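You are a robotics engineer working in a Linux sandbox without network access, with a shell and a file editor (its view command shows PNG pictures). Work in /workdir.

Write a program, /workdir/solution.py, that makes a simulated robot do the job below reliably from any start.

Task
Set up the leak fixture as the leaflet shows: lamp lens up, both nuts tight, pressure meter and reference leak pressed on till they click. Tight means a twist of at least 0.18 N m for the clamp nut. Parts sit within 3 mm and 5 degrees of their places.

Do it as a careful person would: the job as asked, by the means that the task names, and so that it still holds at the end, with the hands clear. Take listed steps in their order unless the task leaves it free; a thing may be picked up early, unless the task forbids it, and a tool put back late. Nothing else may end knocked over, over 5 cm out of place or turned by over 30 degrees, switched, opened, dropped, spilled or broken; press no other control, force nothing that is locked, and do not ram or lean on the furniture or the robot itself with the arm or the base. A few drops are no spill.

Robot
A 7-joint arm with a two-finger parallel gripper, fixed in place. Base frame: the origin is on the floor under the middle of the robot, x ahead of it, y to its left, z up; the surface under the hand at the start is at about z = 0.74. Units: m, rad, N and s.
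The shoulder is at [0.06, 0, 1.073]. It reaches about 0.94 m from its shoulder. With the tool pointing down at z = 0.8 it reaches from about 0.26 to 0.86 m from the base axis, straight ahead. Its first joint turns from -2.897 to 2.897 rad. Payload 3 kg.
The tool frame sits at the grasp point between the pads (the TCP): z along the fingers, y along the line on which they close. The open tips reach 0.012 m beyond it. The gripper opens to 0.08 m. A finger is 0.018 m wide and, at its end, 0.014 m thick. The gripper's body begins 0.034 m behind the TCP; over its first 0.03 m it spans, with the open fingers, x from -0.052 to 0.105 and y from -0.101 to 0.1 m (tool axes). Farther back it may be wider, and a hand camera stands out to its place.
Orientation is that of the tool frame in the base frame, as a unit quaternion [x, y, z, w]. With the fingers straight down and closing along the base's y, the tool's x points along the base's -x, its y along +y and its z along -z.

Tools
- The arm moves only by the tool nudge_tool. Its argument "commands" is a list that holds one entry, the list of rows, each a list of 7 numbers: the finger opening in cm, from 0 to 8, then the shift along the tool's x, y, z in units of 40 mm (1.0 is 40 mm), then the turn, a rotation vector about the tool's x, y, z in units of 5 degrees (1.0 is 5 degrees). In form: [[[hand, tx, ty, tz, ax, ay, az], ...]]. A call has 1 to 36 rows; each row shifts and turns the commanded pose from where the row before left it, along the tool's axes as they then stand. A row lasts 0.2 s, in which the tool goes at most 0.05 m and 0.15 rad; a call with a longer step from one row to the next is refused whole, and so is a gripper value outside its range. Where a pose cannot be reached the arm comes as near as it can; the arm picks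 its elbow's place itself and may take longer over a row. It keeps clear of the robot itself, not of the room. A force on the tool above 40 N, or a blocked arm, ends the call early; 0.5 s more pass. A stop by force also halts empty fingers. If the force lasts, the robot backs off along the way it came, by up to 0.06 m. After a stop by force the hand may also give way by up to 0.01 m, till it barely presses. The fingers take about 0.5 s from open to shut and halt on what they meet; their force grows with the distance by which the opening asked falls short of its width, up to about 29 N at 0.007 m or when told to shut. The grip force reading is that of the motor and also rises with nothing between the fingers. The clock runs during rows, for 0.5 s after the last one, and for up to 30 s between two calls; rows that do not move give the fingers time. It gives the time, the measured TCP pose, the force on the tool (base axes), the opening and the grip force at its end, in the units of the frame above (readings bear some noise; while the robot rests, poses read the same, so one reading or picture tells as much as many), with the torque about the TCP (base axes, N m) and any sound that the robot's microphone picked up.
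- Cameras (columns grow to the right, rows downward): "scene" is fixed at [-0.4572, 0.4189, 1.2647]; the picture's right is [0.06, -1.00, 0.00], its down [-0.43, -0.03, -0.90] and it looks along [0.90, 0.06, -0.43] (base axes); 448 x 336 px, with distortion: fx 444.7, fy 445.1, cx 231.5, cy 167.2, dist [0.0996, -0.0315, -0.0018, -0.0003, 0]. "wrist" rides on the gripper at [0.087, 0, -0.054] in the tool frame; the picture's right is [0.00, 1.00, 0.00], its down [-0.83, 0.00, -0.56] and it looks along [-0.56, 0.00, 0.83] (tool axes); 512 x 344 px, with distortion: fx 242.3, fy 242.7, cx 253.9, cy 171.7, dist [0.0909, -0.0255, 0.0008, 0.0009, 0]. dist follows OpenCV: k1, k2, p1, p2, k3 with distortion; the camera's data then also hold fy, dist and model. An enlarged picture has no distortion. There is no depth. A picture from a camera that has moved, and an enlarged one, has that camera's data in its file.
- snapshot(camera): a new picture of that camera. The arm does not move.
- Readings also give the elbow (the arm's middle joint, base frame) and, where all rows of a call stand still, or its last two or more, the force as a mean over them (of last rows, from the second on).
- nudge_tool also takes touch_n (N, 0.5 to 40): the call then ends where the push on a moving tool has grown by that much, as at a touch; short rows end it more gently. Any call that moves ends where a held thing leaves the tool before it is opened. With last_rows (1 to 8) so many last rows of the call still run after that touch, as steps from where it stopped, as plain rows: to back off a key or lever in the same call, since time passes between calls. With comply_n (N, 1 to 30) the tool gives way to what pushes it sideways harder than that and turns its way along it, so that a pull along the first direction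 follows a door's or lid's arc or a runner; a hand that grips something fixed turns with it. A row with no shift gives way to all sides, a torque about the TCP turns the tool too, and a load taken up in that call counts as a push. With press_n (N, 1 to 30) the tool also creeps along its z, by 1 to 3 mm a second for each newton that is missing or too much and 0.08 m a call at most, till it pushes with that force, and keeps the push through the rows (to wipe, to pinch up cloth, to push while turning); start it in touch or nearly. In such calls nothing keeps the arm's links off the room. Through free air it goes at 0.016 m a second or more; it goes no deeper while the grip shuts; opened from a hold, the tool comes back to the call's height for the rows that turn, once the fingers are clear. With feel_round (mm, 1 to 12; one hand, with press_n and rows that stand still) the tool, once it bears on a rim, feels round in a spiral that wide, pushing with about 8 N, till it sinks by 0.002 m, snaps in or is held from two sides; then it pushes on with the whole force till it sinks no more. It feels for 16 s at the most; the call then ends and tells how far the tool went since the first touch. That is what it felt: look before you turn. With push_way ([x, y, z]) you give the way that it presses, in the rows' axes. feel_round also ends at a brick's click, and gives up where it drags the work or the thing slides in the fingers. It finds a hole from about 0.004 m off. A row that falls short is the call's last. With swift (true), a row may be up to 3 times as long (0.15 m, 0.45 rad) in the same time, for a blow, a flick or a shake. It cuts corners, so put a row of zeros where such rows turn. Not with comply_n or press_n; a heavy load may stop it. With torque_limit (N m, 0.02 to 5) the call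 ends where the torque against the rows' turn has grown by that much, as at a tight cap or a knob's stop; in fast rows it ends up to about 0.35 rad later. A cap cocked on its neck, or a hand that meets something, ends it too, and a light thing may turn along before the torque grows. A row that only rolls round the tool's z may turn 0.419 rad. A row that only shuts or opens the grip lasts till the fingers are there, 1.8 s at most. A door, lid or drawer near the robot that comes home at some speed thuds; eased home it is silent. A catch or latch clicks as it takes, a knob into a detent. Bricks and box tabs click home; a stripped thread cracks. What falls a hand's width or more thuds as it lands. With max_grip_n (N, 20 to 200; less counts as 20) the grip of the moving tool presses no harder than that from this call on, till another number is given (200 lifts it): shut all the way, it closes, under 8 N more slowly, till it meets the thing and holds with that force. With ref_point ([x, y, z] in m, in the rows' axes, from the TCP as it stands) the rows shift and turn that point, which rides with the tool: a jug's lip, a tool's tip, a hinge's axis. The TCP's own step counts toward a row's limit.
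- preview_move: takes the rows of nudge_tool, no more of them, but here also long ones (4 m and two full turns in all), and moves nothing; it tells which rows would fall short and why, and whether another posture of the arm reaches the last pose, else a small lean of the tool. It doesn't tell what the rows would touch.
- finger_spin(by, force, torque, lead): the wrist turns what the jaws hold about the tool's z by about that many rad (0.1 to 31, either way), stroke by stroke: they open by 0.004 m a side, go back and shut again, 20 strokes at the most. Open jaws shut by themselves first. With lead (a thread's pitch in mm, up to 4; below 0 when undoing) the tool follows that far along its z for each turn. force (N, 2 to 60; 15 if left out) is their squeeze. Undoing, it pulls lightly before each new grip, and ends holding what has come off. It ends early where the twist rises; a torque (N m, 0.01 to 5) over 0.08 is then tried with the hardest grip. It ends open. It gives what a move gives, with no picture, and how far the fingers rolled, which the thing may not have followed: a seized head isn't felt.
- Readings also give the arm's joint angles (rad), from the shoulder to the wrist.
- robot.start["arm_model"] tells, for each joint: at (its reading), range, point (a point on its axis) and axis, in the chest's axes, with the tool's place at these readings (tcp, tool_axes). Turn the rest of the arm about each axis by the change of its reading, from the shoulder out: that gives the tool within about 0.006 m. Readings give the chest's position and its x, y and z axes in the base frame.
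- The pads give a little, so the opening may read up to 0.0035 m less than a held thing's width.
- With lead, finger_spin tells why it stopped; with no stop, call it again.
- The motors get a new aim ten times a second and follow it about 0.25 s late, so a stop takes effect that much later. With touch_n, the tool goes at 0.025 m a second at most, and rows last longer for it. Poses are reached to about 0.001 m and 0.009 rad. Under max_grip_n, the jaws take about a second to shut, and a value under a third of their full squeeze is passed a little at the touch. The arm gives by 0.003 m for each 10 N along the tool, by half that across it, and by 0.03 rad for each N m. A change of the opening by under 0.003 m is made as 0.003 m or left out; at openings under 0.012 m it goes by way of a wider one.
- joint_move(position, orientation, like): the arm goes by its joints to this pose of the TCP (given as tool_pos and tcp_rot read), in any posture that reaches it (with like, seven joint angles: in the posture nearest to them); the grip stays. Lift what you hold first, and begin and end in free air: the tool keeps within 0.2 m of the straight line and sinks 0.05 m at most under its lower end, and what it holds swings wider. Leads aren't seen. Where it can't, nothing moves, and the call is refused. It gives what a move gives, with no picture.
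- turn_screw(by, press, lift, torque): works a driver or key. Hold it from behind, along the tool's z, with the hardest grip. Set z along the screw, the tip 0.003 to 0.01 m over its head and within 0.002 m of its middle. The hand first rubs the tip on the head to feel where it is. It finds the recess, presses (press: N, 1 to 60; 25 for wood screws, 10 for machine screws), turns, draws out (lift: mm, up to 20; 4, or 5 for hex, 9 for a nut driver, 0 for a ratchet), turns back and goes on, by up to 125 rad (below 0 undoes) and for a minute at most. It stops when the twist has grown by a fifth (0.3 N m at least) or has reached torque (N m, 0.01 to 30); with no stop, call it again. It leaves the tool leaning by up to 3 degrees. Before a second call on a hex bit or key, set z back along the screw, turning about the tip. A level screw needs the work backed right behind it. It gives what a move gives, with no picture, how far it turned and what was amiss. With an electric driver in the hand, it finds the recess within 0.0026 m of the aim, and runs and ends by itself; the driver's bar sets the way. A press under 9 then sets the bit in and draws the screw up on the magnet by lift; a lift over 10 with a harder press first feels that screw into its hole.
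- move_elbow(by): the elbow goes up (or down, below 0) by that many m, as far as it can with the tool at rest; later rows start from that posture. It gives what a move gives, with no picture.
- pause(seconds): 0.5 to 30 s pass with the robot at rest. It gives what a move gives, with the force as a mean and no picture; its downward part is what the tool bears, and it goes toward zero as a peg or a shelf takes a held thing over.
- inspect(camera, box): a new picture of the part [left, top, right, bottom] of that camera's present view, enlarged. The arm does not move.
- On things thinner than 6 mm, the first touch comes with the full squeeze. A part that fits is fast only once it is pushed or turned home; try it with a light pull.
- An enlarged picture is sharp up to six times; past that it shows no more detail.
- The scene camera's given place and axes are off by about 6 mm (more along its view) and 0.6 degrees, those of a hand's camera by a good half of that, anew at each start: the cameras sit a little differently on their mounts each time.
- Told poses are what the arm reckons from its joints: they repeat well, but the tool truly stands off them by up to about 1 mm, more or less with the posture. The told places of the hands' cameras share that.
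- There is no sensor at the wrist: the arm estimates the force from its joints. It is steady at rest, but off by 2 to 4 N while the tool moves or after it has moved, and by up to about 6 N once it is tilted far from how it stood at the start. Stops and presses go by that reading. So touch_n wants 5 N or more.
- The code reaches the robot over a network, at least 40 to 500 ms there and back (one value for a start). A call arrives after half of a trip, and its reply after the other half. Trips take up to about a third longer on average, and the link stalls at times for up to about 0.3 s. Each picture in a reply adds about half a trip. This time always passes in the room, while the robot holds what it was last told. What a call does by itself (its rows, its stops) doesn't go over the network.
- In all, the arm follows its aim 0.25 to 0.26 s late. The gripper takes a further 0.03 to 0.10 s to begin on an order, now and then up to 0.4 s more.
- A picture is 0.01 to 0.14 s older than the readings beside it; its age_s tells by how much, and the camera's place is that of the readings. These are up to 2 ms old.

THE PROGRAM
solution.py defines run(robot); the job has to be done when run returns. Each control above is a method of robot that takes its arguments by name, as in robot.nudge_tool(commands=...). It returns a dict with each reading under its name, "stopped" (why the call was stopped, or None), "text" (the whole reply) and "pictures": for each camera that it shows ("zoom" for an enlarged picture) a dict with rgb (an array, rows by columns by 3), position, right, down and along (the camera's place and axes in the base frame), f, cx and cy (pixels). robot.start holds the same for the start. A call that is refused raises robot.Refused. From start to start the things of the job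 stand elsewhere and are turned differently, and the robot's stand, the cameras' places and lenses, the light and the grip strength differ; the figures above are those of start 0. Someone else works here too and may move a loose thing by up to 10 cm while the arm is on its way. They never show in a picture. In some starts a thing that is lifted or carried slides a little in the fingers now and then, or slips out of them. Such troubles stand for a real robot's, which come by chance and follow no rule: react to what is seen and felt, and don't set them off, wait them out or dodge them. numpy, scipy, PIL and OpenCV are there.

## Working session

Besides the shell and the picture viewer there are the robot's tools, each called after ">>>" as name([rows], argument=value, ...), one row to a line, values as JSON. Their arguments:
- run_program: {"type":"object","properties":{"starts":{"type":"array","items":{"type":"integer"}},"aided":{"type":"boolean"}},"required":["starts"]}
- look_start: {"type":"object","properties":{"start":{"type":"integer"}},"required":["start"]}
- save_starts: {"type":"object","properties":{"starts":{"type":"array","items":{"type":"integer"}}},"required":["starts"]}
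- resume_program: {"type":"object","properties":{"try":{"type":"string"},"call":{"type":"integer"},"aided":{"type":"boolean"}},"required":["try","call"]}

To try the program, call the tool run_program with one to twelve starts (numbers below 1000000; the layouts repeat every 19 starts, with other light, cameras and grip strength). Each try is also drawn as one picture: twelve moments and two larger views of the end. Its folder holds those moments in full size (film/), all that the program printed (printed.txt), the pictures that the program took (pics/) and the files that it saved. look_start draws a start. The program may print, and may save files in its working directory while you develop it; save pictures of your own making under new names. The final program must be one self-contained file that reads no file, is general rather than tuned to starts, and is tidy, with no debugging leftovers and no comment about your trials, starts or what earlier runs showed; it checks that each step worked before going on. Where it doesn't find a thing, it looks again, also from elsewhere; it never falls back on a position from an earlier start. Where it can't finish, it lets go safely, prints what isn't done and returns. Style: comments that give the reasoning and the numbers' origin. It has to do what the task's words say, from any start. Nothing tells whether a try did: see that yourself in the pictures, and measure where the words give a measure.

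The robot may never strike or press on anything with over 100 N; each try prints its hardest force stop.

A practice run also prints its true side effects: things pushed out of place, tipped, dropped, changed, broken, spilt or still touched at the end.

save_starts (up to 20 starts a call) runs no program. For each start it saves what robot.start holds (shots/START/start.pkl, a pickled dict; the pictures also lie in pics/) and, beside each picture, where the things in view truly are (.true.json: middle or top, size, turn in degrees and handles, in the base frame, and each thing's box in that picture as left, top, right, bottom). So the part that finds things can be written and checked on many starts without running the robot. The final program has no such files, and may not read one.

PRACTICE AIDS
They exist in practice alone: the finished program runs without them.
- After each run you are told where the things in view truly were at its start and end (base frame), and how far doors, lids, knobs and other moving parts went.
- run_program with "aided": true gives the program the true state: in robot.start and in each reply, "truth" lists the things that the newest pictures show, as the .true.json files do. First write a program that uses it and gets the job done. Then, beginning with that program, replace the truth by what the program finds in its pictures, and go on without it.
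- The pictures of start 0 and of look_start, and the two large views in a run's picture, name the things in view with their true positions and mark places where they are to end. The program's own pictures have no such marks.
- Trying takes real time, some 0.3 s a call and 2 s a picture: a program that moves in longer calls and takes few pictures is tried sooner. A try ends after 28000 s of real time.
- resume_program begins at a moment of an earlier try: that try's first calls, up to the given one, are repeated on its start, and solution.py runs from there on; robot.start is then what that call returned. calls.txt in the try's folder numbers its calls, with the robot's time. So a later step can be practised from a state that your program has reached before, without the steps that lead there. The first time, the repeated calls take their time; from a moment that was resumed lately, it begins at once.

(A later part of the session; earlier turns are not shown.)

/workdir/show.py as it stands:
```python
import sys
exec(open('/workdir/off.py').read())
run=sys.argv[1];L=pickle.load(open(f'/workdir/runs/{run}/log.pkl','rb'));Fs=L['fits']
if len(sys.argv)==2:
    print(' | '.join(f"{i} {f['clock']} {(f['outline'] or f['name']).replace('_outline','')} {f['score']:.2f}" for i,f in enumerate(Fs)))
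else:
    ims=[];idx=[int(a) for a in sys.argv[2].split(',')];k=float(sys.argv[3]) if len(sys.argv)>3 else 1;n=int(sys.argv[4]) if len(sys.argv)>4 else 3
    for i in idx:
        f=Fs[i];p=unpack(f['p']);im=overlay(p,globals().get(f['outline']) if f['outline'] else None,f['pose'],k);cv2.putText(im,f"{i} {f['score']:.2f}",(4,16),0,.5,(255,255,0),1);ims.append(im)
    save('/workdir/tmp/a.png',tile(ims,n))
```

>>> run_program(starts=[31,37,20,35,24,30,34,33,36,21,28,23])

```text
start 31: the program ran to its end; ended at 85 s after 62 calls; force stops 0; side effects: none; picture: runs/033_start31/film.png
truly, at the start (base frame, m): nylon nest middle [0.237, 0.509, 0.758], turned -103.0 degrees; seal ring middle [0.303, 0.826, 0.755], turned 138.0 degrees; deck lamp middle [0.416, 0.324, 0.757], turned 111.0 degrees; test bell middle [0.332, 0.619, 0.755], turned 64.0 degrees; clamp bar middle [0.672, 0.335, 0.747], turned 130.0 degrees; pressure meter middle [0.754, 0.398, 0.759], turned 131.0 degrees; reference leak middle [0.699, 0.512, 0.751], turned -12.0 degrees; clamp nut middle [0.627, 0.282, 0.75], turned 141.0 degrees; clamp nut middle [0.688, 0.436, 0.75], turned 68.0 degrees
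truly, at the end (base frame, m): nylon nest middle [0.505, 0.505, 0.778], turned -45.0 degrees; seal ring middle [0.308, 0.817, 0.755], turned 139.0 degrees; deck lamp middle [0.416, 0.324, 0.757], turned 111.0 degrees; test bell middle [0.332, 0.619, 0.755], turned 64.0 degrees; clamp bar middle [0.672, 0.335, 0.747], turned 130.0 degrees; pressure meter middle [0.754, 0.398, 0.759], turned 131.0 degrees; reference leak middle [0.699, 0.512, 0.751], turned -12.0 degrees; clamp nut middle [0.627, 0.282, 0.75], turned 141.0 degrees; clamp nut middle [0.688, 0.436, 0.75], turned 68.0 degrees
fit the seal ring: it sits badly in the fingers
fit the seal ring: there is no room to set the seal ring down
fit the seal ring: there is no room to set the seal ring down
fit the seal ring: there is no room to set the seal ring down
fit the seal ring: there is no room to set the seal ring down
fit the seal ring: there is no room to set the seal ring down
fit the seal ring: there is no room to set the seal ring down
fit the seal ring: there is no room to set the seal ring down
fit the seal ring: there is no room to set the seal ring down
fit the seal ring: there is no room to set the seal ring down
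Stopped: 10 tries came to nothing. Not done: fit the seal ring; fit the lamp; fit the bell; fit the bar; fit the nut on the blue side; fit the nut on the red side; tighten the nut on the blue side; tighten the nut on the red side; retighten the nut on the blue side; fit the pressure meter; fit the reference leak.

start 37: the program ran to its end; ended at 266 s after 172 calls; force stops 0; side effects: none; picture: runs/033_start37/film.png
truly, at the start (base frame, m): nylon nest middle [0.413, 0.63, 0.758], turned -141.0 degrees; seal ring middle [0.362, 0.726, 0.755], turned 169.0 degrees; deck lamp middle [0.534, 0.578, 0.757], turned -4.0 degrees; test bell middle [0.344, 0.492, 0.755], turned -43.0 degrees; clamp bar middle [0.86, 0.35, 0.747], turned 129.0 degrees; pressure meter middle [0.692, 0.468, 0.759], turned 31.0 degrees; reference leak middle [0.709, 0.188, 0.751], turned 24.0 degrees; clamp nut middle [0.53, 0.126, 0.75], turned -129.0 degrees; clamp nut middle [0.826, 0.22, 0.75], turned -48.0 degrees
truly, at the end (base frame, m): nylon nest middle [0.577, 0.435, 0.778], turned 135.0 degrees; seal ring middle [0.577, 0.436, 0.788], turned 88.0 degrees; deck lamp middle [0.576, 0.435, 0.792], turned -32.0 degrees; test bell middle [0.576, 0.434, 0.806], turned -95.0 degrees; clamp bar middle [0.786, 0.342, 0.747], turned 127.0 degrees; pressure meter middle [0.692, 0.468, 0.759], turned 31.0 degrees; reference leak middle [0.709, 0.188, 0.751], turned 24.0 degrees; clamp nut middle [0.53, 0.126, 0.75], turned -129.0 degrees; clamp nut middle [0.826, 0.22, 0.75], turned -48.0 degrees
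fit the lamp: it slipped out of the fingers
fit the bar: it is not where it was
fit the bar: the arm was stopped on its way
fit the bar: the arm was stopped on its way
fit the bar: the arm was stopped on its way
fit the bar: the arm was stopped on its way
fit the bar: the arm was stopped on its way
fit the bar: the arm was stopped on its way
fit the bar: the arm was stopped on its way
Stopped: 10 tries came to nothing. Not done: fit the bar; fit the nut on the blue side; fit the nut on the red side; tighten the nut on the blue side; tighten the nut on the red side; retighten the nut on the blue side; fit the pressure meter; fit the reference leak.

start 20: the program ran to its end; ended at 466 s after 265 calls; force stops 1, the hardest at 40 N; side effects: none; picture: runs/033_start20/film.png
truly, at the start (base frame, m): nylon nest middle [0.365, 0.572, 0.758], turned -93.0 degrees; seal ring middle [0.214, 0.558, 0.755], turned 172.0 degrees; deck lamp middle [0.383, 0.462, 0.757], turned -45.0 degrees; test bell middle [0.455, 0.7, 0.755], turned -66.0 degrees; clamp bar middle [0.66, 0.292, 0.747], turned 33.0 degrees; pressure meter middle [0.715, 0.448, 0.759], turned 133.0 degrees; reference leak middle [0.773, 0.263, 0.751], turned 22.0 degrees; clamp nut middle [0.912, 0.25, 0.75], turned -119.0 degrees; clamp nut middle [0.831, 0.242, 0.75], turned 118.0 degrees; seal rest middle [0.214, 0.558, 0.746], turned 82.0 degrees
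truly, at the end (base frame, m): nylon nest middle [0.576, 0.435, 0.778], turned -45.0 degrees; seal ring middle [0.576, 0.436, 0.788], turned 90.0 degrees; deck lamp middle [0.576, 0.435, 0.792], turned -90.0 degrees; test bell middle [0.576, 0.435, 0.806], turned -135.0 degrees; clamp bar middle [0.577, 0.435, 0.829], turned -45.0 degrees; pressure meter middle [0.483, 0.455, 0.788], turned 136.0 degrees; reference leak middle [0.596, 0.342, 0.79], turned -63.0 degrees; clamp nut middle [0.626, 0.385, 0.853], turned 148.0 degrees; clamp nut middle [0.527, 0.484, 0.853], turned 145.0 degrees
The fixture is set up.

start 35: the program ran to its end; ended at 513 s after 358 calls; force stops 0; side effects: none; picture: runs/033_start35/film.png
truly, at the start (base frame, m): nylon nest middle [0.455, 0.556, 0.758], turned -160.0 degrees; seal ring middle [0.367, 0.665, 0.755], turned 136.0 degrees; deck lamp middle [0.434, 0.35, 0.757], turned -44.0 degrees; test bell middle [0.726, 0.484, 0.755], turned 148.0 degrees; clamp bar middle [0.826, 0.362, 0.747], turned -33.0 degrees; pressure meter middle [0.849, 0.165, 0.759], turned 169.0 degrees; reference leak middle [0.744, 0.238, 0.751], turned 56.0 degrees; clamp nut middle [0.658, 0.221, 0.75], turned 128.0 degrees; clamp nut middle [0.683, 0.049, 0.75], turned 120.0 degrees
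truly, at the end (base frame, m): nylon nest middle [0.612, 0.4, 0.778], turned 135.0 degrees; seal ring middle [0.612, 0.401, 0.788], turned 99.0 degrees; deck lamp middle [0.611, 0.4, 0.792], turned -78.0 degrees; test bell middle [0.612, 0.4, 0.806], turned 136.0 degrees; clamp bar middle [0.612, 0.399, 0.829], turned -45.0 degrees; pressure meter middle [0.518, 0.419, 0.788], turned -156.0 degrees; reference leak middle [0.631, 0.306, 0.79], turned -64.0 degrees; clamp nut middle [0.661, 0.35, 0.853], turned 99.0 degrees; clamp nut middle [0.562, 0.449, 0.853], turned 163.0 degrees
fit the lamp: it is not between the fingers
fit the lamp: it has to be taken another way
fit the pressure meter: it does not sit right
fit the pressure meter: it does not sit right
fit the pressure meter: it is not between the fingers
fit the pressure meter: it is not between the fingers
fit the reference leak: it slipped out of the fingers
The fixture is set up.

start 24: the program ran to its end; ended at 380 s after 276 calls; force stops 0; side effects: none; picture: runs/033_start24/film.png
truly, at the start (base frame, m): nylon nest middle [0.477, 0.686, 0.758], turned -26.0 degrees; seal ring middle [0.273, 0.516, 0.755], turned 108.0 degrees; deck lamp middle [0.422, 0.542, 0.757], turned 156.0 degrees; test bell middle [0.61, 0.566, 0.755], turned -77.0 degrees; clamp bar middle [0.804, 0.37, 0.747], turned -65.0 degrees; pressure meter middle [0.631, 0.207, 0.759], turned 153.0 degrees; reference leak middle [0.793, 0.055, 0.751], turned 177.0 degrees; clamp nut middle [0.715, 0.231, 0.75], turned 0.0 degrees; clamp nut middle [0.698, 0.485, 0.75], turned -120.0 degrees; seal rest middle [0.273, 0.516, 0.746], turned 18.0 degrees
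truly, at the end (base frame, m): nylon nest middle [0.577, 0.435, 0.778], turned -45.0 degrees; seal ring middle [0.577, 0.435, 0.788], turned 90.0 degrees; deck lamp middle [0.576, 0.435, 0.792], turned 135.0 degrees; test bell middle [0.577, 0.434, 0.806], turned -91.0 degrees; clamp bar middle [0.576, 0.436, 0.829], turned 135.0 degrees; pressure meter middle [0.483, 0.455, 0.788], turned -44.0 degrees; reference leak middle [0.596, 0.342, 0.79], turned -43.0 degrees; clamp nut middle [0.527, 0.484, 0.853], turned 28.0 degrees; clamp nut middle [0.626, 0.385, 0.853], turned 44.0 degrees
fit the bar: it slipped out of the fingers
The fixture is set up.

start 30: the program ran to its end; ended at 332 s after 242 calls; force stops 0; side effects: none; picture: runs/033_start30/film.png
truly, at the start (base frame, m): nylon nest middle [0.225, 0.494, 0.758], turned 98.0 degrees; seal ring middle [0.09, 0.712, 0.755], turned 146.0 degrees; deck lamp middle [-0.002, 0.774, 0.757], turned 79.0 degrees; test bell middle [0.077, 0.841, 0.755], turned 133.0 degrees; clamp bar middle [0.666, 0.467, 0.747], turned -140.0 degrees; pressure meter middle [0.455, 0.379, 0.759], turned -48.0 degrees; reference leak middle [0.542, 0.543, 0.751], turned 142.0 degrees; clamp nut middle [0.741, 0.441, 0.75], turned -24.0 degrees; clamp nut middle [0.416, 0.453, 0.75], turned 91.0 degrees
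truly, at the end (base frame, m): nylon nest middle [0.365, 0.647, 0.778], turned 135.0 degrees; seal ring middle [0.365, 0.647, 0.788], turned 171.0 degrees; deck lamp middle [0.364, 0.647, 0.792], turned 75.0 degrees; test bell middle [0.364, 0.646, 0.806], turned 144.0 degrees; clamp bar middle [0.365, 0.647, 0.829], turned -45.0 degrees; pressure meter middle [0.271, 0.667, 0.788], turned 99.0 degrees; reference leak middle [0.384, 0.554, 0.79], turned -18.0 degrees; clamp nut middle [0.414, 0.598, 0.853], turned -5.0 degrees; clamp nut middle [0.315, 0.696, 0.853], turned 90.0 degrees
The fixture is set up.

start 34: the program ran to its end; ended at 397 s after 276 calls; force stops 0; side effects: none; picture: runs/033_start34/film.png
truly, at the start (base frame, m): nylon nest middle [0.53, 0.605, 0.758], turned 0.0 degrees; seal ring middle [0.362, 0.757, 0.755], turned 98.0 degrees; deck lamp middle [0.759, 0.364, 0.757], turned -156.0 degrees; test bell middle [0.424, 0.669, 0.755], turned 158.0 degrees; clamp bar middle [0.753, 0.143, 0.747], turned 60.0 degrees; pressure meter middle [0.736, 0.272, 0.759], turned 158.0 degrees; reference leak middle [0.855, 0.256, 0.751], turned 72.0 degrees; clamp nut middle [0.718, 0.454, 0.75], turned -169.0 degrees; clamp nut middle [0.481, 0.347, 0.75], turned -3.0 degrees
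truly, at the end (base frame, m): nylon nest middle [0.577, 0.435, 0.778], turned -45.0 degrees; seal ring middle [0.577, 0.435, 0.788], turned -170.0 degrees; deck lamp middle [0.576, 0.435, 0.792], turned 175.0 degrees; test bell middle [0.577, 0.434, 0.806], turned 106.0 degrees; clamp bar middle [0.577, 0.435, 0.829], turned -45.0 degrees; pressure meter middle [0.483, 0.455, 0.788], turned -78.0 degrees; reference leak middle [0.596, 0.342, 0.79], turned -63.0 degrees; clamp nut middle [0.626, 0.385, 0.853], turned 7.0 degrees; clamp nut middle [0.527, 0.484, 0.853], turned 7.0 degrees
fit the bar: it is not between the fingers
fit the bar: it is not where it was
fit the reference leak: it slipped out of the fingers
The fixture is set up.

start 33: the program ran to its end; ended at 320 s after 260 calls; force stops 0; side effects: none; picture: runs/033_start33/film.png
truly, at the start (base frame, m): nylon nest middle [0.406, 0.564, 0.758], turned 24.0 degrees; seal ring middle [0.304, 0.676, 0.755], turned 131.0 degrees; deck lamp middle [0.639, 0.516, 0.757], turned -40.0 degrees; test bell middle [0.49, 0.655, 0.755], turned 75.0 degrees; clamp bar middle [0.517, 0.267, 0.747], turned 124.0 degrees; pressure meter middle [0.416, 0.374, 0.759], turned -22.0 degrees; reference leak middle [0.734, 0.467, 0.751], turned -125.0 degrees; clamp nut middle [0.781, 0.421, 0.75], turned 122.0 degrees; clamp nut middle [0.643, 0.278, 0.75], turned -139.0 degrees
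truly, at the end (base frame, m): nylon nest middle [0.576, 0.436, 0.778], turned -45.0 degrees; seal ring middle [0.576, 0.436, 0.788], turned 97.0 degrees; deck lamp middle [0.576, 0.436, 0.792], turned -77.0 degrees; test bell middle [0.576, 0.437, 0.806], turned 47.0 degrees; clamp bar middle [0.577, 0.435, 0.829], turned 135.0 degrees; pressure meter middle [0.483, 0.455, 0.788], turned 108.0 degrees; reference leak middle [0.596, 0.342, 0.79], turned -63.0 degrees; clamp nut middle [0.626, 0.385, 0.853], turned 83.0 degrees; clamp nut middle [0.527, 0.484, 0.853], turned -59.0 degrees
fit the bell: it has to be taken another way
The fixture is set up.

start 36: the program ran to its end; ended at 336 s after 259 calls; force stops 0; side effects: none; picture: runs/033_start36/film.png
truly, at the start (base frame, m): nylon nest middle [0.374, 0.587, 0.758], turned -168.0 degrees; seal ring middle [0.387, 0.732, 0.755], turned 105.0 degrees; deck lamp middle [0.523, 0.62, 0.757], turned 59.0 degrees; test bell middle [0.158, 0.629, 0.755], turned -67.0 degrees; clamp bar middle [0.485, 0.219, 0.747], turned 173.0 degrees; pressure meter middle [0.462, 0.36, 0.759], turned 145.0 degrees; reference leak middle [0.76, 0.413, 0.751], turned -19.0 degrees; clamp nut middle [0.664, 0.523, 0.75], turned 81.0 degrees; clamp nut middle [0.74, 0.263, 0.75], turned -49.0 degrees; seal rest middle [0.387, 0.732, 0.746], turned 15.0 degrees
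truly, at the end (base frame, m): nylon nest middle [0.541, 0.471, 0.778], turned 135.0 degrees; seal ring middle [0.541, 0.471, 0.788], turned -180.0 degrees; deck lamp middle [0.54, 0.471, 0.792], turned 15.0 degrees; test bell middle [0.54, 0.472, 0.806], turned -135.0 degrees; clamp bar middle [0.541, 0.47, 0.829], turned 136.0 degrees; pressure meter middle [0.448, 0.49, 0.788], turned -68.0 degrees; reference leak middle [0.561, 0.377, 0.79], turned -19.0 degrees; clamp nut middle [0.59, 0.421, 0.853], turned -109.0 degrees; clamp nut middle [0.491, 0.52, 0.853], turned -17.0 degrees
fit the bar: it is not where it was
The fixture is set up.

start 21: the program ran to its end; ended at 420 s after 256 calls; force stops 0; side effects: none; picture: runs/033_start21/film.png
truly, at the start (base frame, m): nylon nest middle [0.439, 0.74, 0.758], turned -106.0 degrees; seal ring middle [0.22, 0.755, 0.755], turned 120.0 degrees; deck lamp middle [0.575, 0.58, 0.757], turned -23.0 degrees; test bell middle [0.256, 0.633, 0.755], turned 107.0 degrees; clamp bar middle [0.755, 0.149, 0.747], turned -99.0 degrees; pressure meter middle [0.429, 0.411, 0.759], turned -124.0 degrees; reference leak middle [0.674, 0.501, 0.751], turned 40.0 degrees; clamp nut middle [0.584, 0.362, 0.75], turned 74.0 degrees; clamp nut middle [0.567, 0.293, 0.75], turned 139.0 degrees
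truly, at the end (base frame, m): nylon nest middle [0.506, 0.506, 0.778], turned -45.0 degrees; seal ring middle [0.506, 0.506, 0.788], turned 179.0 degrees; deck lamp middle [0.505, 0.506, 0.792], turned 12.0 degrees; test bell middle [0.505, 0.506, 0.806], turned 118.0 degrees; clamp bar middle [0.505, 0.505, 0.829], turned -45.0 degrees; pressure meter middle [0.412, 0.525, 0.788], turned 8.0 degrees; reference leak middle [0.525, 0.412, 0.79], turned -18.0 degrees; clamp nut middle [0.555, 0.456, 0.853], turned 145.0 degrees; clamp nut middle [0.456, 0.555, 0.853], turned 167.0 degrees
The fixture is set up.

start 28: the program ran to its end; ended at 397 s after 218 calls; force stops 0; side effects: none; picture: runs/033_start28/film.png
truly, at the start (base frame, m): nylon nest middle [0.2, 0.648, 0.758], turned -83.0 degrees; seal ring middle [0.18, 0.784, 0.755], turned 167.0 degrees; deck lamp middle [0.321, 0.746, 0.757], turned 149.0 degrees; test bell middle [0.533, 0.671, 0.755], turned -103.0 degrees; clamp bar middle [0.679, 0.237, 0.747], turned -116.0 degrees; pressure meter middle [0.518, 0.33, 0.759], turned 40.0 degrees; reference leak middle [0.618, 0.383, 0.751], turned 59.0 degrees; clamp nut middle [0.457, 0.299, 0.75], turned 175.0 degrees; clamp nut middle [0.36, 0.398, 0.75], turned -97.0 degrees
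truly, at the end (base frame, m): nylon nest middle [0.435, 0.577, 0.778], turned -46.0 degrees; seal ring middle [0.434, 0.577, 0.788], turned 178.0 degrees; deck lamp middle [0.435, 0.576, 0.792], turned 162.0 degrees; test bell middle [0.434, 0.577, 0.806], turned 140.0 degrees; clamp bar middle [0.435, 0.576, 0.829], turned -45.0 degrees; pressure meter middle [0.342, 0.596, 0.788], turned -168.0 degrees; reference leak middle [0.455, 0.483, 0.79], turned -18.0 degrees; clamp nut middle [0.484, 0.527, 0.853], turned -174.0 degrees; clamp nut middle [0.385, 0.626, 0.853], turned -89.0 degrees
The fixture is set up.

start 23: the program ran to its end; ended at 334 s after 242 calls; force stops 0; side effects: none; picture: runs/033_start23/film.png
truly, at the start (base frame, m): nylon nest middle [0.481, 0.523, 0.758], turned -77.0 degrees; seal ring middle [0.251, 0.525, 0.755], turned 147.0 degrees; deck lamp middle [0.683, 0.497, 0.757], turned -112.0 degrees; test bell middle [0.403, 0.709, 0.755], turned 107.0 degrees; clamp bar middle [0.825, 0.28, 0.747], turned 141.0 degrees; pressure meter middle [0.775, 0.224, 0.759], turned 35.0 degrees; reference leak middle [0.529, 0.201, 0.751], turned -50.0 degrees; clamp nut middle [0.794, 0.036, 0.75], turned 90.0 degrees; clamp nut middle [0.699, 0.254, 0.75], turned -169.0 degrees; seal rest middle [0.251, 0.525, 0.746], turned 57.0 degrees
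truly, at the end (base frame, m): nylon nest middle [0.612, 0.4, 0.778], turned -45.0 degrees; seal ring middle [0.612, 0.401, 0.788], turned 73.0 degrees; deck lamp middle [0.611, 0.4, 0.792], turned -149.0 degrees; test bell middle [0.612, 0.4, 0.806], turned 54.0 degrees; clamp bar middle [0.611, 0.4, 0.829], turned 135.0 degrees; pressure meter middle [0.518, 0.419, 0.788], turned 143.0 degrees; reference leak middle [0.631, 0.306, 0.79], turned -40.0 degrees; clamp nut middle [0.562, 0.449, 0.853], turned 131.0 degrees; clamp nut middle [0.661, 0.35, 0.853], turned -101.0 degrees
fit the seal ring: it slipped out of the fingers
The fixture is set up.
```

```bash
cd /workdir; grep -A32 "plan seal ring" runs/033_start31/log.txt | head -42 | cut -c1-170; echo; grep -A70 "plan bar\|drawn" runs/033_start37/log.txt | head -60 | cut -c1-190; grep -B8 -A3 "force" runs/033_start20/log.txt | cut -c1-250 | head -40
```

```text
  44.3 plan seal ring True (-1, 15, 12, 12.0) 0.0 30 r 861
  44.3 travel [118 142 110  95  91  87]
  44.3 #44 nudge_tool {} 16 -> 53.5 0.0133 0.0 [-0.8, -2.0, 0.2] [0.08, -0.08, -0.05] 
  53.5 gauge seal ring [ 3.3 -0.1 -0.   0.   0.   0. ] 0.97
  53.5 rest [302.4 827.1 739.8   0.    0.   48. ] 1.0
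  53.5 #47 nudge_tool {} 6 -> 55.6 0.0133 0.1 [-0.6, -1.9, 1.8] [0.04, -0.08, -0.04] 
  55.6 line_up [0.3  0.   1.21]
  55.6 #49 nudge_tool {} 1 -> 56.5 0.0133 0.1 [-1.2, -2.0, 1.3] [0.06, -0.18, -0.04] 
  56.5 line_up [0.12 0.38 0.1 ]
  56.5 #51 nudge_tool {'touch_n': 6} 6 -> 58.4 0.0133 0.0 [-0.3, -2.2, 2.0] [0.01, -0.05, 0.02] 
  58.4 #52 nudge_tool {} 4 -> 59.7 0.0133 0.1 [-0.5, -1.3, 1.6] [0.01, -0.09, 0.08] 
  59.7 #53 nudge_tool {'touch_n': 6} 5 -> 61.3 0.0133 0.0 [0.3, -1.4, 2.3] [0.02, 0.12, 0.18] 
  61.3 #54 nudge_tool {'max_grip_n': 20} 1 -> 63.0 0.0041 22.3 [0.3, -1.5, 2.3] [0.02, 0.12, 0.16] 
  63.0 closed 4.1 22.3 [ 0.3 -1.5  2.3]
  63.0 #55 nudge_tool {} 3 -> 64.1 0.0041 22.5 [-0.7, -1.3, -0.3] [0.12, -0.05, 0.17] 
  64.1 hold [ 0.48 26.87 12.73] [ 0.59  0.75 -2.2  -0.33 -2.81  0.  ] 0.0 4.1
  64.1 hold [ 1.16 25.66  8.04] [ 1.44 -0.62 -6.23 -1.74 -4.13  0.06] 0.33 4.1
  64.1 hold 0.55 [-0.  0. -0. -0.  0.  0.]
  64.1 TROUBLE it sits badly in the fingers
  64.1 TROUBLE there is no room to set the seal ring down
  64.1 TROUBLE there is no room to set the seal ring down
  64.1 TROUBLE there is no room to set the seal ring down
  64.1 TROUBLE there is no room to set the seal ring down
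  64.1 TROUBLE there is no room to set the seal ring down
  64.1 TROUBLE there is no room to set the seal ring down
  64.1 TROUBLE there is no room to set the seal ring down
  64.1 TROUBLE there is no room to set the seal ring down
  64.1 TROUBLE there is no room to set the seal ring down
  64.1 #57 nudge_tool {'touch_n': 6} 12 -> 75.4 0.0041 22.3 [-1.7, 0.0, 1.2] [-0.04, -0.14, 0.2] stopped in row 7: the force on the tool changed by as much as was asked; 
  75.4 stop [ -5.6   4.8 -20.6   0.1  -0.1   0.1] [-1.7  0.   1.2]
  75.4 #58 nudge_tool {} 1 -> 76.1 0.0041 21.7 [-1.6, -0.3, 1.6] [-0.04, -0.13, 0.21] 
  76.1 #59 nudge_tool {} 1 -> 77.1 0.0139 0.0 [-1.6, -0.3, 1.5] [-0.05, -0.13, 0.21] 
  77.1 #60 nudge_tool {} 5 -> 78.8 0.0139 0.1 [-1.0, -2.3, 0.4] [0.04, -0.07, -0.06] 

 215.3 drawn [-79. -12.  -0.] [ 2.5 -0.6  7.3] 
 215.3 #142 nudge_tool {} 7 -> 217.0 0.0 27.1 [-0.3, -0.1, 0.0] [-0.08, -0.17, -0.05] 
 217.0 stop [23.7  1.  52.4 -0.3  0.5  0.3] [-0.3 -0.1  0. ]
 217.0 gauge bar [ -9.2 -11.3  -0.1   0.    0.    6.4] 0.0
 217.0 travel [ 65  91 139 187 235 270]
 217.0 #144 nudge_tool {} 13 -> 218.8 0.0801 0.0 [0.1, 1.7, 0.1] [-0.33, -0.13, 0.04] 
 218.8 stop [-207.8  -12.9  191.4   -1.6  -36.3  -14.4] [0.1 1.7 0.1]
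 218.8 TROUBLE the arm was stopped on its way
 218.8 #145 nudge_tool {} 6 -> 220.2 0.0801 0.0 [-0.6, 1.7, -1.2] [-0.16, -0.26, -0.12] 
 220.2 stop [12.8 -0.9 33.2 -0.   0.  -0. ] [-0.6  1.7 -1.2]
 220.2 travel [ 66 111 157 202 248]
 220.2 #146 nudge_tool {} 12 -> 221.3 0.0801 0.0 [-0.3, 0.0, 0.3] [-0.06, -0.19, 0.02] 
 221.3 stop [-205.   -13.   169.1   -1.8  -35.9  -14.3] [-0.3  0.   0.3]
 221.3 TROUBLE the arm was stopped on its way
 221.3 #147 nudge_tool {} 6 -> 222.7 0.0801 0.1 [0.2, 0.8, 0.2] [-0.27, -0.19, -0.04] 
 222.7 stop [12.7 -0.9 34.5 -0.1  0.1 -0.1] [0.2 0.8 0.2]
 222.7 travel [ 86 130 173 216 259]
 222.7 #148 nudge_tool {} 11 -> 223.7 0.0801 0.1 [0.1, 0.6, -0.3] [-0.25, -0.23, -0.09] 
 223.7 stop [-202.2  -13.5  147.7   -1.9  -34.8  -14.4] [ 0.1  0.6 -0.3]
 223.7 TROUBLE the arm was stopped on its way
 223.7 #149 nudge_tool {} 6 -> 225.3 0.0801 0.0 [-0.8, -0.5, -0.4] [-0.04, -0.29, -0.08] 
 225.3 stop [ 7.5 -1.  24.2  0.   0.   0. ] [-0.8 -0.5 -0.4]
 225.3 travel [119 159 200 240 270]
 225.3 #150 nudge_tool {} 10 -> 226.3 0.0801 0.1 [0.2, -0.3, 0.0] [-0.09, -0.07, -0.09] 
 226.3 stop [-197.1  -13.8  116.2   -2.   -34.   -14.3] [ 0.2 -0.3  0. ]
 226.3 TROUBLE the arm was stopped on its way
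 226.3 #151 nudge_tool {} 6 -> 228.5 0.0801 0.1 [-0.4, -1.3, 0.4] [0.03, -0.27, -0.04] 
 228.5 stop [-1.9  0.4  0.7  0.  -0.   0. ] [-0.4 -1.3  0.4]
 228.5 travel [173 203 233 263]
 228.5 #152 nudge_tool {} 9 -> 229.5 0.0801 0.1 [-0.4, -1.2, 0.3] [0.03, -0.29, -0.03] 
 229.5 stop [-188.5  -12.9   66.8   -2.   -34.   -14.3] [-0.4 -1.2  0.3]
 229.5 TROUBLE the arm was stopped on its way
 229.5 #153 nudge_tool {} 6 -> 231.5 0.0801 0.0 [-0.3, 0.8, 0.4] [-0.15, -0.14, -0.19] 
 231.5 travel [220 237 254 270]
 231.5 #154 nudge_tool {} 8 -> 232.7 0.0801 0.1 [0.3, 1.3, 0.3] [-0.12, -0.16, -0.04] 
 232.7 stop [-166.6  -12.3   12.2   -2.3  -31.4  -13.4] [0.3 1.3 0.3]
 232.7 TROUBLE the arm was stopped on its way
 232.7 #155 nudge_tool {} 6 -> 234.7 0.0801 0.0 [-0.6, 1.0, -0.2] [-0.26, -0.37, -0.17] 
 234.7 #156 nudge_tool {} 8 -> 235.9 0.0801 0.2 [0.4, 0.0, -0.6] [-0.1, -0.09, 0.07] 
 235.9 stop [-134.6  -10.1  -33.    -2.5  -26.5  -11.5] [ 0.4  0.  -0.6]
 235.9 TROUBLE the arm was stopped on its way
 235.9 #157 nudge_tool {} 6 -> 238.1 0.0801 0.0 [0.8, -0.9, 0.7] [-0.04, -0.07, 0.04] 
 238.1 #158 nudge_tool {} 7 -> 240.3 0.0801 0.0 [-0.4, -1.4, 1.5] [0.28, -0.15, -0.03] 
 240.3 identify [('bar', 1.0)] [852.7 352.8 739.3   0.    0.  129.1]
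 240.3 travel [270 238 196 153 111]
 240.3 #161 nudge_tool {} 11 -> 245.5 0.0 18.9 [0.2, 0.1, 1.7] [-0.13, -0.03, 0.07] 
 245.5 stop [ 1.1 -1.4 -0.5  0.1  0.4 -0. ] [0.2 0.1 1.7]
 245.5 gauge bar [-1.4  0.   0.7  0.   0.   0.2] 1.0
 245.5 #164 nudge_tool {} 6 -> 248.6 0.0 18.9 [0.2, -0.3, 1.3] [-0.24, -0.14, 0.03] 
 248.6 #165 nudge_tool {'press_n': 8, 'push_way': [0.4226182617406994, -8.386888657639794e-18, 0.9063077870366499], 'comply_n': 5} 8 -> 251.0 0.0 18.9 [1.5, -0.4, 8.6] [-0.23, 0.08, 0.11] 
 251.0 stop [ 2.   0.2  6.5  0.3 -0.4  0.2] [ 1.5 -0.4  8.6]
 251.0 #167 nudge_tool {'press_n': 8, 'push_way': [0.42931693309064817, 0.0027187140482551886, 0.9031498101398039]} 20 -> 256.2 0.0 18.8 [3.7, 0.1, 6.6] [0.11, -0.1, 0.05] 
 256.2 drawn [-79. -13.  -0.] [3.7 0.1 6.6] 
 256.2 #169 nudge_tool {} 7 -> 258.9 0.0 19.1 [-0.3, 0.3, -1.1] [-0.15, -0.23, -0.09] 
 258.9 stop [ 1.6  1.1  3.7 -0.2  0.4  0.1] [-0.3  0.3 -1.1]
 258.9 gauge bar [ -4.1 -10.7  -0.2   0.    0.   -1.9] 1.0
 258.9 #171 nudge_tool {} 6 -> 261.4 0.0 19.4 [-0.1, 0.2, -0.8] [-0.01, -0.21, -0.08] 
 261.4 travel [142 179 215 251 288 324 360]
 261.4 #172 nudge_tool {} 16 -> 265.4 0.0801 0.2 [0.5, 1.9, -0.9] [-0.01, 0.04, -0.05] 
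 265.4 stop [-0.7  1.5  1.3  0.  -0.3  0.3] [ 0.5  1.9 -0.9]
  85.3 #53 nudge_tool {} 3 -> 86.8 0.0043 20.7 [-0.4, 0.3, -2.8] [0.02, -0.03, -0.05] 
  86.8 hold [ -0.46 -26.85   9.93] [-0.89 -0.18  0.31  0.52  0.38 -0.  ] 1.0 4.3
  86.8 travel [ 62  62  62  62  70 130 147 123]
  86.8 #55 nudge_tool {} 29 -> 94.5 0.0043 21.0 [-2.6, 0.4, -1.5] [-0.02, -0.22, -0.01] 
  94.5 hold [ -0.79 -26.92  10.28] [-0.31 -0.08  0.22 -0.29 -0.35 -0.  ] 0.92 4.3
  94.5 fixture [ 0.22 -1.05 -0.1  -0.03  0.11  0.03] 0.95
  94.5 #58 nudge_tool {} 6 -> 97.9 0.0043 21.4 [-0.2, 1.6, -1.1] [-0.21, 0.05, -0.01] 
  97.9 line_up [-0.56 -0.   -0.26]
  97.9 #60 nudge_tool {'touch_n': 6} 8 -> 101.0 0.0043 21.0 [-1.8, -0.5, -1.2] [0.09, -0.2, -0.08] stopped in row 8: the force on the tool changed by as much as was asked; the commanded pose now lies on the row's line, as far along as the tool got
 101.0 stop [-0.9  0.6 -2.9  0.   0.2 -0.2] [-1.8 -0.5 -1.2]
 101.0 #61 nudge_tool {} 4 -> 102.8 0.0043 21.5 [0.1, 1.9, -2.0] [-0.24, -0.18, 0.01] 
 102.8 hold [ -0.78 -26.84  10.43] [ 0.01  0.06 -0.07 -0.46  0.2   0.  ] 0.8 4.3
--
 121.3 hold [-0.21 -0.17 33.05] [-0.53 -0.39  0.27  0.15 -0.39 -0.  ] 0.95 40.9
 121.3 travel [ 83  93 122 142]
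 121.3 #76 nudge_tool {} 16 -> 126.5 0.0409 41.3 [0.1, 0.4, -2.6] [0.1, -0.02, -0.06] 
 126.5 hold [-0.33 -0.14 33.12] [-0.09 -0.    0.07 -0.08 -0.07  0.  ] 0.96 40.9
 126.5 fixture [-0.06 -0.33  0.23 -0.03 -0.04 -0.03] 0.92
 126.5 #79 nudge_tool {} 3 -> 129.3 0.0409 41.4 [0.2, 0.4, -3.7] [0.05, 0.07, -0.03] 
 129.3 line_up [0.07 0.3  0.36]
 129.3 free [ 0.2  0.4 -3.7]
 129.3 #81 nudge_tool {'press_n': 12, 'push_way': [-0.003589622049591601, -0.0017721324590390824, 0.9999919870479409], 'comply_n': 5} 14 -> 132.0 0.0409 40.8 [-0.6, 2.1, -3.0] [-0.12, -0.09, -0.05] stops so far: 1, the hardest at 40 N | stopped in ro
 132.0 stop [ 0.2 -0.3 22.3 -0.1 -0.2 -0.1] [-0.6  2.1 -3. ]
 132.0 #82 nudge_tool {'press_n': 12, 'push_way': [0.0001760103846126921, -0.003996235777910896, 0.9999919995279721], 'comply_n': 5} 8 -> 134.5 0.0409 41.2 [-2.7, 1.0, 11.7] [-0.17, -0.06, -0.06] stops so far: 1, the hardest at 40 N
 134.5 hold [-0.91 -0.16 33.32] [-0.42 -0.01  0.2   0.04 -0.38  0.  ] 0.9 40.9
--
 189.4 #116 nudge_tool {'max_grip_n': 200} 1 -> 191.6 0.0236 40.8 [1.8, 1.7, 1.3] [-0.29, 0.18, -0.04] stops so far: 1, the hardest at 40 N
 191.6 closed 23.6 40.8 [1.8 1.7 1.3]
 191.6 #117 nudge_tool {} 3 -> 193.1 0.0236 40.6 [0.4, 0.1, -4.0] [0.13, 0.03, -0.17] stops so far: 1, the hardest at 40 N
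 193.1 hold [ 2.58  0.18 16.37] [ 0.57 -0.11  0.5  -1.95  0.08 -0.34] 0.96 23.6
 193.1 travel [67 67 67]
 193.1 #119 nudge_tool {} 11 -> 197.3 0.0236 40.6 [-1.2, 0.7, -2.4] [0.01, -0.08, -0.18] stops so far: 1, the hardest at 40 N
 197.3 hold [ 2.56  0.18 16.44] [-0.01 -0.    0.07 -0.06 -0.08  0.05] 0.93 23.6
 197.3 #122 nudge_tool {} 5 -> 200.5 0.0236 40.8 [-0.4, 1.4, -0.8] [-0.09, -0.04, -0.14] stops so far: 1, the hardest at 40 N
 200.5 #123 nudge_tool {'touch_n': 6} 9 -> 203.2 0.0236 40.8 [-2.5, 1.3, 1.9] [-0.13, 0.0, -0.2] stops so far: 1, the hardest at 40 N | stopped in row 9: the force on the tool changed by as much as was asked; the commanded pose now lies on the row's 
 203.2 stop [-1.6  0.1 -4.2 -0.3  0.  -0. ] [-2.5  1.3  1.9]
 203.2 #124 nudge_tool {} 1 -> 204.3 0.0236 40.4 [0.5, 0.9, -1.4] [-0.02, 0.05, -0.09] stops so far: 1, the hardest at 40 N
 204.3 #125 nudge_tool {} 1 -> 205.6 0.0335 0.0 [2.1, 2.0, 0.4] [-0.05, 0.24, -0.09] stops so far: 1, the hardest at 40 N
--
 377.5 #223 nudge_tool {'max_grip_n': 200} 1 -> 378.8 0.0208 41.0 [-1.9, 1.5, 0.1] [-0.18, -0.18, 0.04] stops so far: 1, the hardest at 40 N
```

```bash
cd /workdir && for s in 37 35 24 34 23; do echo == $s; grep -B7 -A12 "left the tool" runs/033_start$s/log.txt | grep -v "stop \[" | cut -c1-200; done
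```

```text
== 37
 107.7 #75 nudge_tool {'touch_n': 8} 9 -> 110.3 0.0559 0.1 [-0.6, 0.8, 2.2] [-0.1, -0.22, 0.14] 
 110.3 close [0.06 0.09 0.13] [ 0.15  0.22  0.02 -0.01  0.21 -0.1 ] 0.88
 110.3 #77 nudge_tool {'max_grip_n': 200} 1 -> 112.4 0.0411 34.8 [-0.6, 0.8, 2.1] [-0.12, -0.25, 0.14] 
 112.4 closed 41.1 34.8 [-0.6  0.8  2.1]
 112.4 #78 nudge_tool {} 3 -> 113.8 0.0411 35.2 [-1.4, -0.1, -0.6] [0.06, -0.19, -0.13] 
 113.8 hold [-1.24  0.16 33.37] [-0.68  0.34  0.53 -0.08 -0.4  -0.  ] 1.0 41.1
 113.8 travel [ 84 133 163 126]
 113.8 #80 nudge_tool {} 15 -> 116.5 0.0 26.8 [0.1, 0.6, -0.1] [0.05, -0.08, -0.1] stopped in row 4: the held thing left the tool; the commanded pose is now the measured one
 116.5 TROUBLE it slipped out of the fingers
 116.5 #81 nudge_tool {} 6 -> 118.5 0.0 27.1 [-1.2, -0.6, -1.2] [-0.02, -0.13, -0.13] 
 118.5 travel [155 206 257]
 118.5 #82 nudge_tool {} 6 -> 120.5 0.0801 0.1 [0.2, -0.4, 0.8] [0.07, -0.05, -0.02] 
 120.5 identify [('lamp', 0.99), ('bell', 0.24), ('pressure meter', 0.28)] [531.7 582.4 739.5   0.    0.    0. ]
 120.5 plan lamp True (0, 0) 0 5 r 750
 120.5 travel [270 229 175 120]
 120.5 #85 nudge_tool {} 9 -> 124.8 0.0559 0.1 [-1.6, 0.7, 1.6] [-0.2, -0.22, 0.04] 
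 124.8 gauge lamp [ 0.9 -0.2  0.1  0.   0.   0. ] 1.0
 124.8 #88 nudge_tool {} 3 -> 127.2 0.0559 0.0 [-1.1, 0.0, 0.2] [-0.09, -0.25, 0.2] 
 127.2 #89 nudge_tool {'touch_n': 8} 9 -> 129.8 0.0559 0.1 [0.0, 0.0, 1.4] [-0.08, -0.12, 0.2] 
== 35
 407.0 close [ 0.3   0.48 -0.6 ] [-0.54 -0.03 -0.8  -0.02  0.2  -0.18] 1.0
 407.0 #307 nudge_tool {} 1 -> 408.3 0.0358 0.1 [0.7, -0.8, 1.7] [0.08, -0.06, -0.01] 
 408.3 #308 nudge_tool {'max_grip_n': 200} 1 -> 409.4 0.0208 35.0 [0.6, -0.7, 1.8] [0.09, -0.06, -0.01] 
 409.4 closed 20.8 35.0 [ 0.6 -0.7  1.8]
 409.4 #309 nudge_tool {} 3 -> 410.7 0.0208 35.0 [0.0, -0.4, -2.0] [-0.12, -0.15, -0.1] 
 410.7 hold [20.86  0.18  8.47] [-0.64 -0.31  0.55  0.   -0.15  0.04] 1.0 20.8
 410.7 travel [70 70 70 70 70 70 70]
 410.7 #311 nudge_tool {} 22 -> 421.4 0.0 26.6 [0.4, 0.1, -0.2] [0.1, -0.04, 0.03] stopped in row 12: the held thing left the tool; the commanded pose is now the measured one
 421.4 TROUBLE it slipped out of the fingers
 421.4 #312 nudge_tool {} 6 -> 423.3 0.0 27.3 [1.3, -2.2, -0.8] [0.24, 0.01, -0.08] 
 423.3 travel [133 188 243]
 423.3 #313 nudge_tool {} 7 -> 425.4 0.0796 0.0 [-0.5, -1.1, -1.1] [0.21, -0.18, -0.16] 
 425.4 brass [0.04 0.  ]
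 425.4 identify [('reference leak', 1.0)] [740.1 216.5 741.6   0.   -0.   19.6]
 425.4 plan reference leak False (0, 0) 0 0 r 716
 425.4 travel [270 230 175 121]
 425.4 #316 nudge_tool {} 9 -> 431.4 0.0356 0.0 [0.2, -0.1, -0.9] [0.02, -0.19, 0.09] 
 431.4 brass [0. 0.]
 431.4 gauge reference leak [0.7 0.2 0.7 0.1 0.  0. ] 0.95
== 24
 185.9 #146 nudge_tool {'touch_n': 8} 9 -> 188.4 0.0375 0.0 [0.2, 1.9, -0.6] [-0.22, 0.04, -0.07] 
 188.4 close [0.3  0.05 0.21] [ 0.43  0.4  -0.   -0.15  0.6  -0.09] 1.0
 188.4 #148 nudge_tool {'max_grip_n': 200} 1 -> 189.8 0.0237 31.5 [-0.3, 2.5, 1.7] [-0.14, 0.28, -0.15] 
 189.8 closed 23.7 31.5 [-0.3  2.5  1.7]
 189.8 #149 nudge_tool {} 3 -> 191.1 0.0237 31.1 [-1.9, 0.3, -2.4] [0.03, -0.2, -0.13] 
 191.1 hold [-0.74 -0.02 14.97] [ 0.08  0.33  0.18 -0.29  0.51 -0.08] 1.0 23.7
 191.1 travel [ 65  65  65  79  95 111 126 148]
 191.1 #151 nudge_tool {} 26 -> 192.9 0.0 23.7 [-1.1, -0.5, 0.4] [0.08, -0.16, -0.13] stopped in row 4: the held thing left the tool; the commanded pose is now the measured one
 192.9 TROUBLE it slipped out of the fingers
 192.9 #152 nudge_tool {} 6 -> 194.8 0.0 25.0 [-1.1, 1.5, -0.5] [-0.2, -0.16, -0.25] 
 194.8 travel [129 185 242]
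 194.8 #153 nudge_tool {} 7 -> 196.9 0.08 0.1 [0.6, 1.6, 0.8] [-0.2, 0.06, -0.13] 
 196.9 identify [('lamp', 0.0), ('bell', 0.0), ('pressure meter', 0.0)] [ 971.6 -164.6  738.7    0.     0.     0. ]
 196.9 identify [('bar', 1.0)] [618.   39.  739.4   0.    0.    0. ]
 196.9 identify [('lamp', 0.0), ('bell', 0.0), ('pressure meter', 0.0)] [ 927.9 -151.4  738.7    0.     0.     0. ]
 196.9 plan bar True (15, 0) 0 14 r 560
 196.9 travel [270 229 174 119]
 196.9 #158 nudge_tool {} 9 -> 201.6 0.0377 0.1 [0.9, -0.7, -0.1] [-0.05, -0.01, -0.15] 
 201.6 identify [('lamp', 0.0), ('bell', 0.0), ('pressure meter', 0.2)] [899.5 370.9 739.3   0.    0.    0. ]
== 34
 335.5 #240 nudge_tool {'touch_n': 8} 9 -> 337.9 0.036 0.0 [-1.3, -1.2, 0.5] [0.18, -0.13, -0.22] 
 337.9 close [ 0.01 -0.04  0.23] [ 0.55  0.48 -0.34 -0.13  0.21 -0.01] 0.94
 337.9 #242 nudge_tool {'max_grip_n': 200} 1 -> 339.1 0.0198 25.1 [-1.3, -1.0, 0.5] [0.16, -0.14, -0.21] 
 339.1 closed 19.8 25.1 [-1.3 -1.   0.5]
 339.1 #243 nudge_tool {} 3 -> 340.4 0.0198 25.1 [0.4, 0.0, -2.4] [0.08, 0.14, -0.19] 
 340.4 hold [-19.67   0.07  16.73] [ 0.07  0.48 -0.15 -0.09 -0.12 -0.2 ] 0.99 19.8
 340.4 travel [ 69  69  70  72  76  86  93  98 101 106 108 107 103  94  90 130]
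 340.4 #245 nudge_tool {} 36 -> 345.9 0.0 19.6 [1.3, -0.8, -2.0] [0.32, 0.07, -0.25] stopped in row 22: the held thing left the tool; the commanded pose is now the measured one
 345.9 TROUBLE it slipped out of the fingers
 345.9 #246 nudge_tool {} 6 -> 347.7 0.0 19.1 [0.9, -0.1, -2.4] [0.19, 0.14, -0.09] 
 347.7 travel [143 163 183 204 224 245 265]
 347.7 #247 nudge_tool {} 17 -> 351.8 0.0801 0.1 [1.9, -0.6, -0.2] [-0.13, 0.17, -0.07] 
 351.8 brass [0.  0.3]
 351.8 identify [('reference leak', 0.92)] [673.1 253.8 741.3  -0.   -0.  -80.9]
 351.8 plan reference leak True (25, 180) 0 16 r 663
 351.8 travel [270 250 224 198 171 145 118  92]
 351.8 #250 nudge_tool {} 18 -> 359.0 0.0354 0.1 [-1.0, -0.3, -1.5] [0.1, -0.01, -0.15] 
 359.0 identify [('lamp', 0.0), ('bell', 0.0), ('pressure meter', 0.39)] [318.9 425.  741.3   0.    0.    0. ]
 359.0 brass [0.79 0.  ]
== 23
  64.4 #52 nudge_tool {} 4 -> 65.9 0.0136 0.1 [-0.2, -0.4, 0.3] [-0.07, -0.05, 0.05] 
  65.9 #53 nudge_tool {'touch_n': 6} 4 -> 67.4 0.0136 0.2 [0.6, -0.9, 0.7] [-0.05, 0.03, 0.1] 
  67.4 #54 nudge_tool {'max_grip_n': 20} 1 -> 68.5 0.0041 45.0 [0.6, -0.8, 0.7] [-0.06, 0.04, 0.1] 
  68.5 closed 4.1 45.0 [ 0.6 -0.8  0.7]
  68.5 #55 nudge_tool {} 3 -> 69.8 0.0043 19.0 [-0.3, -1.0, 0.0] [-0.02, -0.03, 0.0] 
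  69.8 hold [ -0.54 -26.77   8.99] [-1.08  0.52 -0.62  0.32 -0.01 -0.  ] 0.96 4.3
  69.8 travel [ 62  62  62  62  69 129 145 122]
  69.8 #57 nudge_tool {} 28 -> 74.0 0.0 34.8 [0.2, 0.0, 0.7] [-0.05, 0.03, 0.13] stopped in row 14: the held thing left the tool; the commanded pose is now the measured one
  74.0 TROUBLE it slipped out of the fingers
  74.0 #58 nudge_tool {} 6 -> 75.8 0.0 34.7 [-0.4, -0.1, -0.4] [0.04, -0.05, 0.0] 
  75.8 travel [127 179 231 270]
  75.8 #59 nudge_tool {} 8 -> 78.2 0.0795 0.0 [-0.4, -1.0, -0.4] [0.1, 0.08, -0.11] 
  78.2 identify [('seal ring', 0.44), ('seal ring', 0.95)] [407.4 470.  739.6   0.    0.    0. ]
  78.2 plan seal ring True (1, 0, 0, 0) 0.0 31 r 584
  78.2 travel [270 228 172 116]
  78.2 #62 nudge_tool {} 9 -> 83.6 0.0354 0.2 [0.6, -0.6, 0.9] [0.02, 0.02, 0.14] 
  83.6 gauge seal ring [ 1.2 -0.2 -0.7  0.   0.   0. ] 0.95
  83.6 #65 nudge_tool {} 6 -> 86.2 0.0125 0.2 [0.3, -0.2, 0.3] [-0.03, 0.11, 0.19] 
  86.2 line_up [-0.17  0.06 -0.16]
```

```bash
cd /workdir && grep "^ 132.0 #81" runs/033_start20/log.txt | cut -c200-700; grep -A45 "plan pressure" runs/033_start35/dbg.txt | head -42 | cut -c1-130; grep -B2 -A12 "plan lamp" runs/033_start35/dbg.txt | head -16| cut -c1-130; python3 show.py 033_start31 | tr '|' '\n' | tail -4 | tr '\n' '|'; python3 show.py 033_start35 | tr '|' '\n' | grep meter | tail -32 | tr '\n' '|'
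```

```text
 275.6 plan pressure meter True (-15, 0) 0 12 r 806
 283.4 gauge pressure meter [ 0.3 -1.2  0.8  0.   0.   0. ] 0.89
 290.4 closed 36.8 34.9 [ 1.3 -1.1  0.1]
 299.7 fixture [ 0.22 -0.24 -0.14 -0.03  0.02  0.03] 0.76
 305.0 in [-0.5  0.1  2.1  0.2 -0.3 -0. ] [ 2.  -1.3 10.4]
 307.4 pressed [ 1.6 -3.8 22.2] True
 311.8 PLACED pressure meter [-0.5 -0.4  2.5 -0.8 -0.7  0. ] 0.83
 311.8 TROUBLE it does not sit right
 314.2 plan pressure meter True (-15, 0) 0 12 r 621
 317.5 gauge pressure meter [ 0.2 -0.7  0.7 -0.2  0.  -0. ] 0.79
 324.6 closed 36.8 35.0 [ 2.   1.  -1.4]
 327.7 fixture [ 0.11 -0.28  0.16  0.01  0.   -0.01] 0.73
 333.0 in [-0.1 -0.5  1.7 -0.2 -0.1  0.1] [ 0.7 -1.9 11.8]
 335.4 pressed [-0.7 -5.1 23.2] True
 339.7 PLACED pressure meter [-1.1 -0.6  2.5 -0.5 -0.5  0. ] 0.83
 339.7 TROUBLE it does not sit right
 342.1 plan pressure meter True (-15, 0) 0 12 r 622
 345.8 gauge pressure meter [ 1.1  0.1  1.3 -0.1 -0.5  0. ] 0.76
 350.5 TROUBLE it is not between the fingers
 352.8 plan pressure meter True (-15, 0) 0 13 r 623
 356.4 gauge pressure meter [-1.7 -0.3 -2.3 -0.3  0.7 -0. ] 0.81
 361.0 TROUBLE it is not between the fingers
 363.4 plan pressure meter True (-25, 0) 0 15 r 621
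 369.0 gauge pressure meter [-0.6  0.1  0.  -0.2 -0.1 -0. ] 0.9
 376.6 closed 36.8 34.4 [ 1.2 -0.2  0.5]
 381.2 fixture [-0.75  0.43  0.42  0.03  0.11  0.18] 0.75
 387.9 in [-0.7 -0.2  1.   0.2  0.1  0.1] [ 1.5 -1.4 10.3]
 390.2 pressed [-0.7 -5.4 24.5] True
 394.6 PLACED pressure meter [-0.5  0.4  0.4  0.1 -0.1 -0. ] 0.89
 394.6 plan reference leak False (0, 0) 0 4 r 723
 402.3 gauge reference leak [ 1.4 -1.   0.3  0.1 -0.   0. ] 0.95
 409.4 closed 20.8 35.0 [ 0.6 -0.7  1.8]
 421.4 TROUBLE it slipped out of the fingers
 425.4 plan reference leak False (0, 0) 0 0 r 716
 431.4 gauge reference leak [0.7 0.2 0.7 0.1 0.  0. ] 0.95
 438.5 closed 19.6 34.5 [0.9 0.1 0.8]
 460.4 gauge reference leak [-0.6  0.1 -0.5 -0.3 -0.  -0. ] 1.0
 460.4 plan reference leak True (25, 180) 0 19 r 701
 471.6 gauge reference leak [ 0.5 -0.7  0.6  0.1 -0.   0. ] 0.92
 477.8 closed 19.6 35.1 [ 1.5 -0.8  0.4]
 493.0 fixture [ 0.93  0.35 -0.95 -0.08  0.22 -0.15] 0.92
 498.3 in [ 0.3  0.5  1.   0.1  0.9 -0. ] [-2.5 -0.1 11.2]
  86.8 hook 6.8 [ 0.   0.1 11.   6.9  0.1  0. ]
  91.0 PLACED seal ring [ 0.7  0.9  0.6  0.  -0.2  0. ] 0.98
  91.0 plan lamp True (0, 0) 0 3 r 512
  94.8 gauge lamp [-0.2  1.4 -0.8  0.   0.   0. ] 1.0
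  99.5 TROUBLE it is not between the fingers
 101.8 plan lamp True (0, 0) 0 3 r 513
 103.8 gauge lamp [-0.4 -0.2  0.4  0.   0.   0. ] 0.88
 103.8 TROUBLE it has to be taken another way
 106.9 plan lamp True (0, 0) 0 3 r 561
 109.0 gauge lamp [-0.1 -0.   0.4  0.   0.   0. ] 0.99
 116.6 closed 41.0 34.9 [-0.6 -0.1  0.1]
 121.6 fixture [ 0.04 -0.08 -0.04  0.02 -0.06  0.02] 0.94
 130.1 hold 0.9 [ 1.  -0.   3.2  0.1  0.4 -0. ]
 130.1 in [-0.6  0.5  0.6  0.1  0.   0.4] [-2.5 -1.7 11.6]
 134.2 PLACED lamp [-1.2 -0.1  0.7  0.1 -0.2  0. ] 0.99
 134.2 plan bell True (15, 0) 0 16 r 822
 32 53.5 ring 0.97 | 33 53.5 ring 0.14 | 34 64.1 ring 0.00 | 35 64.1 ring 0.33| 6 6.0 meter 0.63 | 9 6.0 meter 0.35 | 12 6.0 meter 0.23 | 18 6.0 meter 0.11 | 44 103.8 meter 0.36 | 57 139.3 meter 0.26 | 74 188.5 meter 0.00 | 100 283.4 meter 0.89 | 101 287.9 meter 0.93 | 102 291.7 meter 0.93 | 103 299.7 meter 0.92 | 105 305.0 meter 0.93 | 106 311.8 meter 0.83 | 107 311.8 meter 0.83 | 108 317.5 meter 0.79 | 109 322.1 meter 0.77 | 110 325.9 meter 0.95 | 111 327.7 meter 0.93 | 113 333.0 meter 0.93 | 114 339.7 meter 0.83 | 115 339.7 meter 0.82 | 116 345.8 meter 0.76 | 117 350.5 meter 0.00 | 118 356.4 meter 0.81 | 119 361.0 meter 0.00 | 120 369.0 meter 0.90 | 121 373.7 meter 0.92 | 122 377.9 meter 0.89 | 123 381.2 meter 0.91 | 125 387.9 meter 0.92 | 126 394.6 meter 0.89 | 127 394.6 meter 0.89 |
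```

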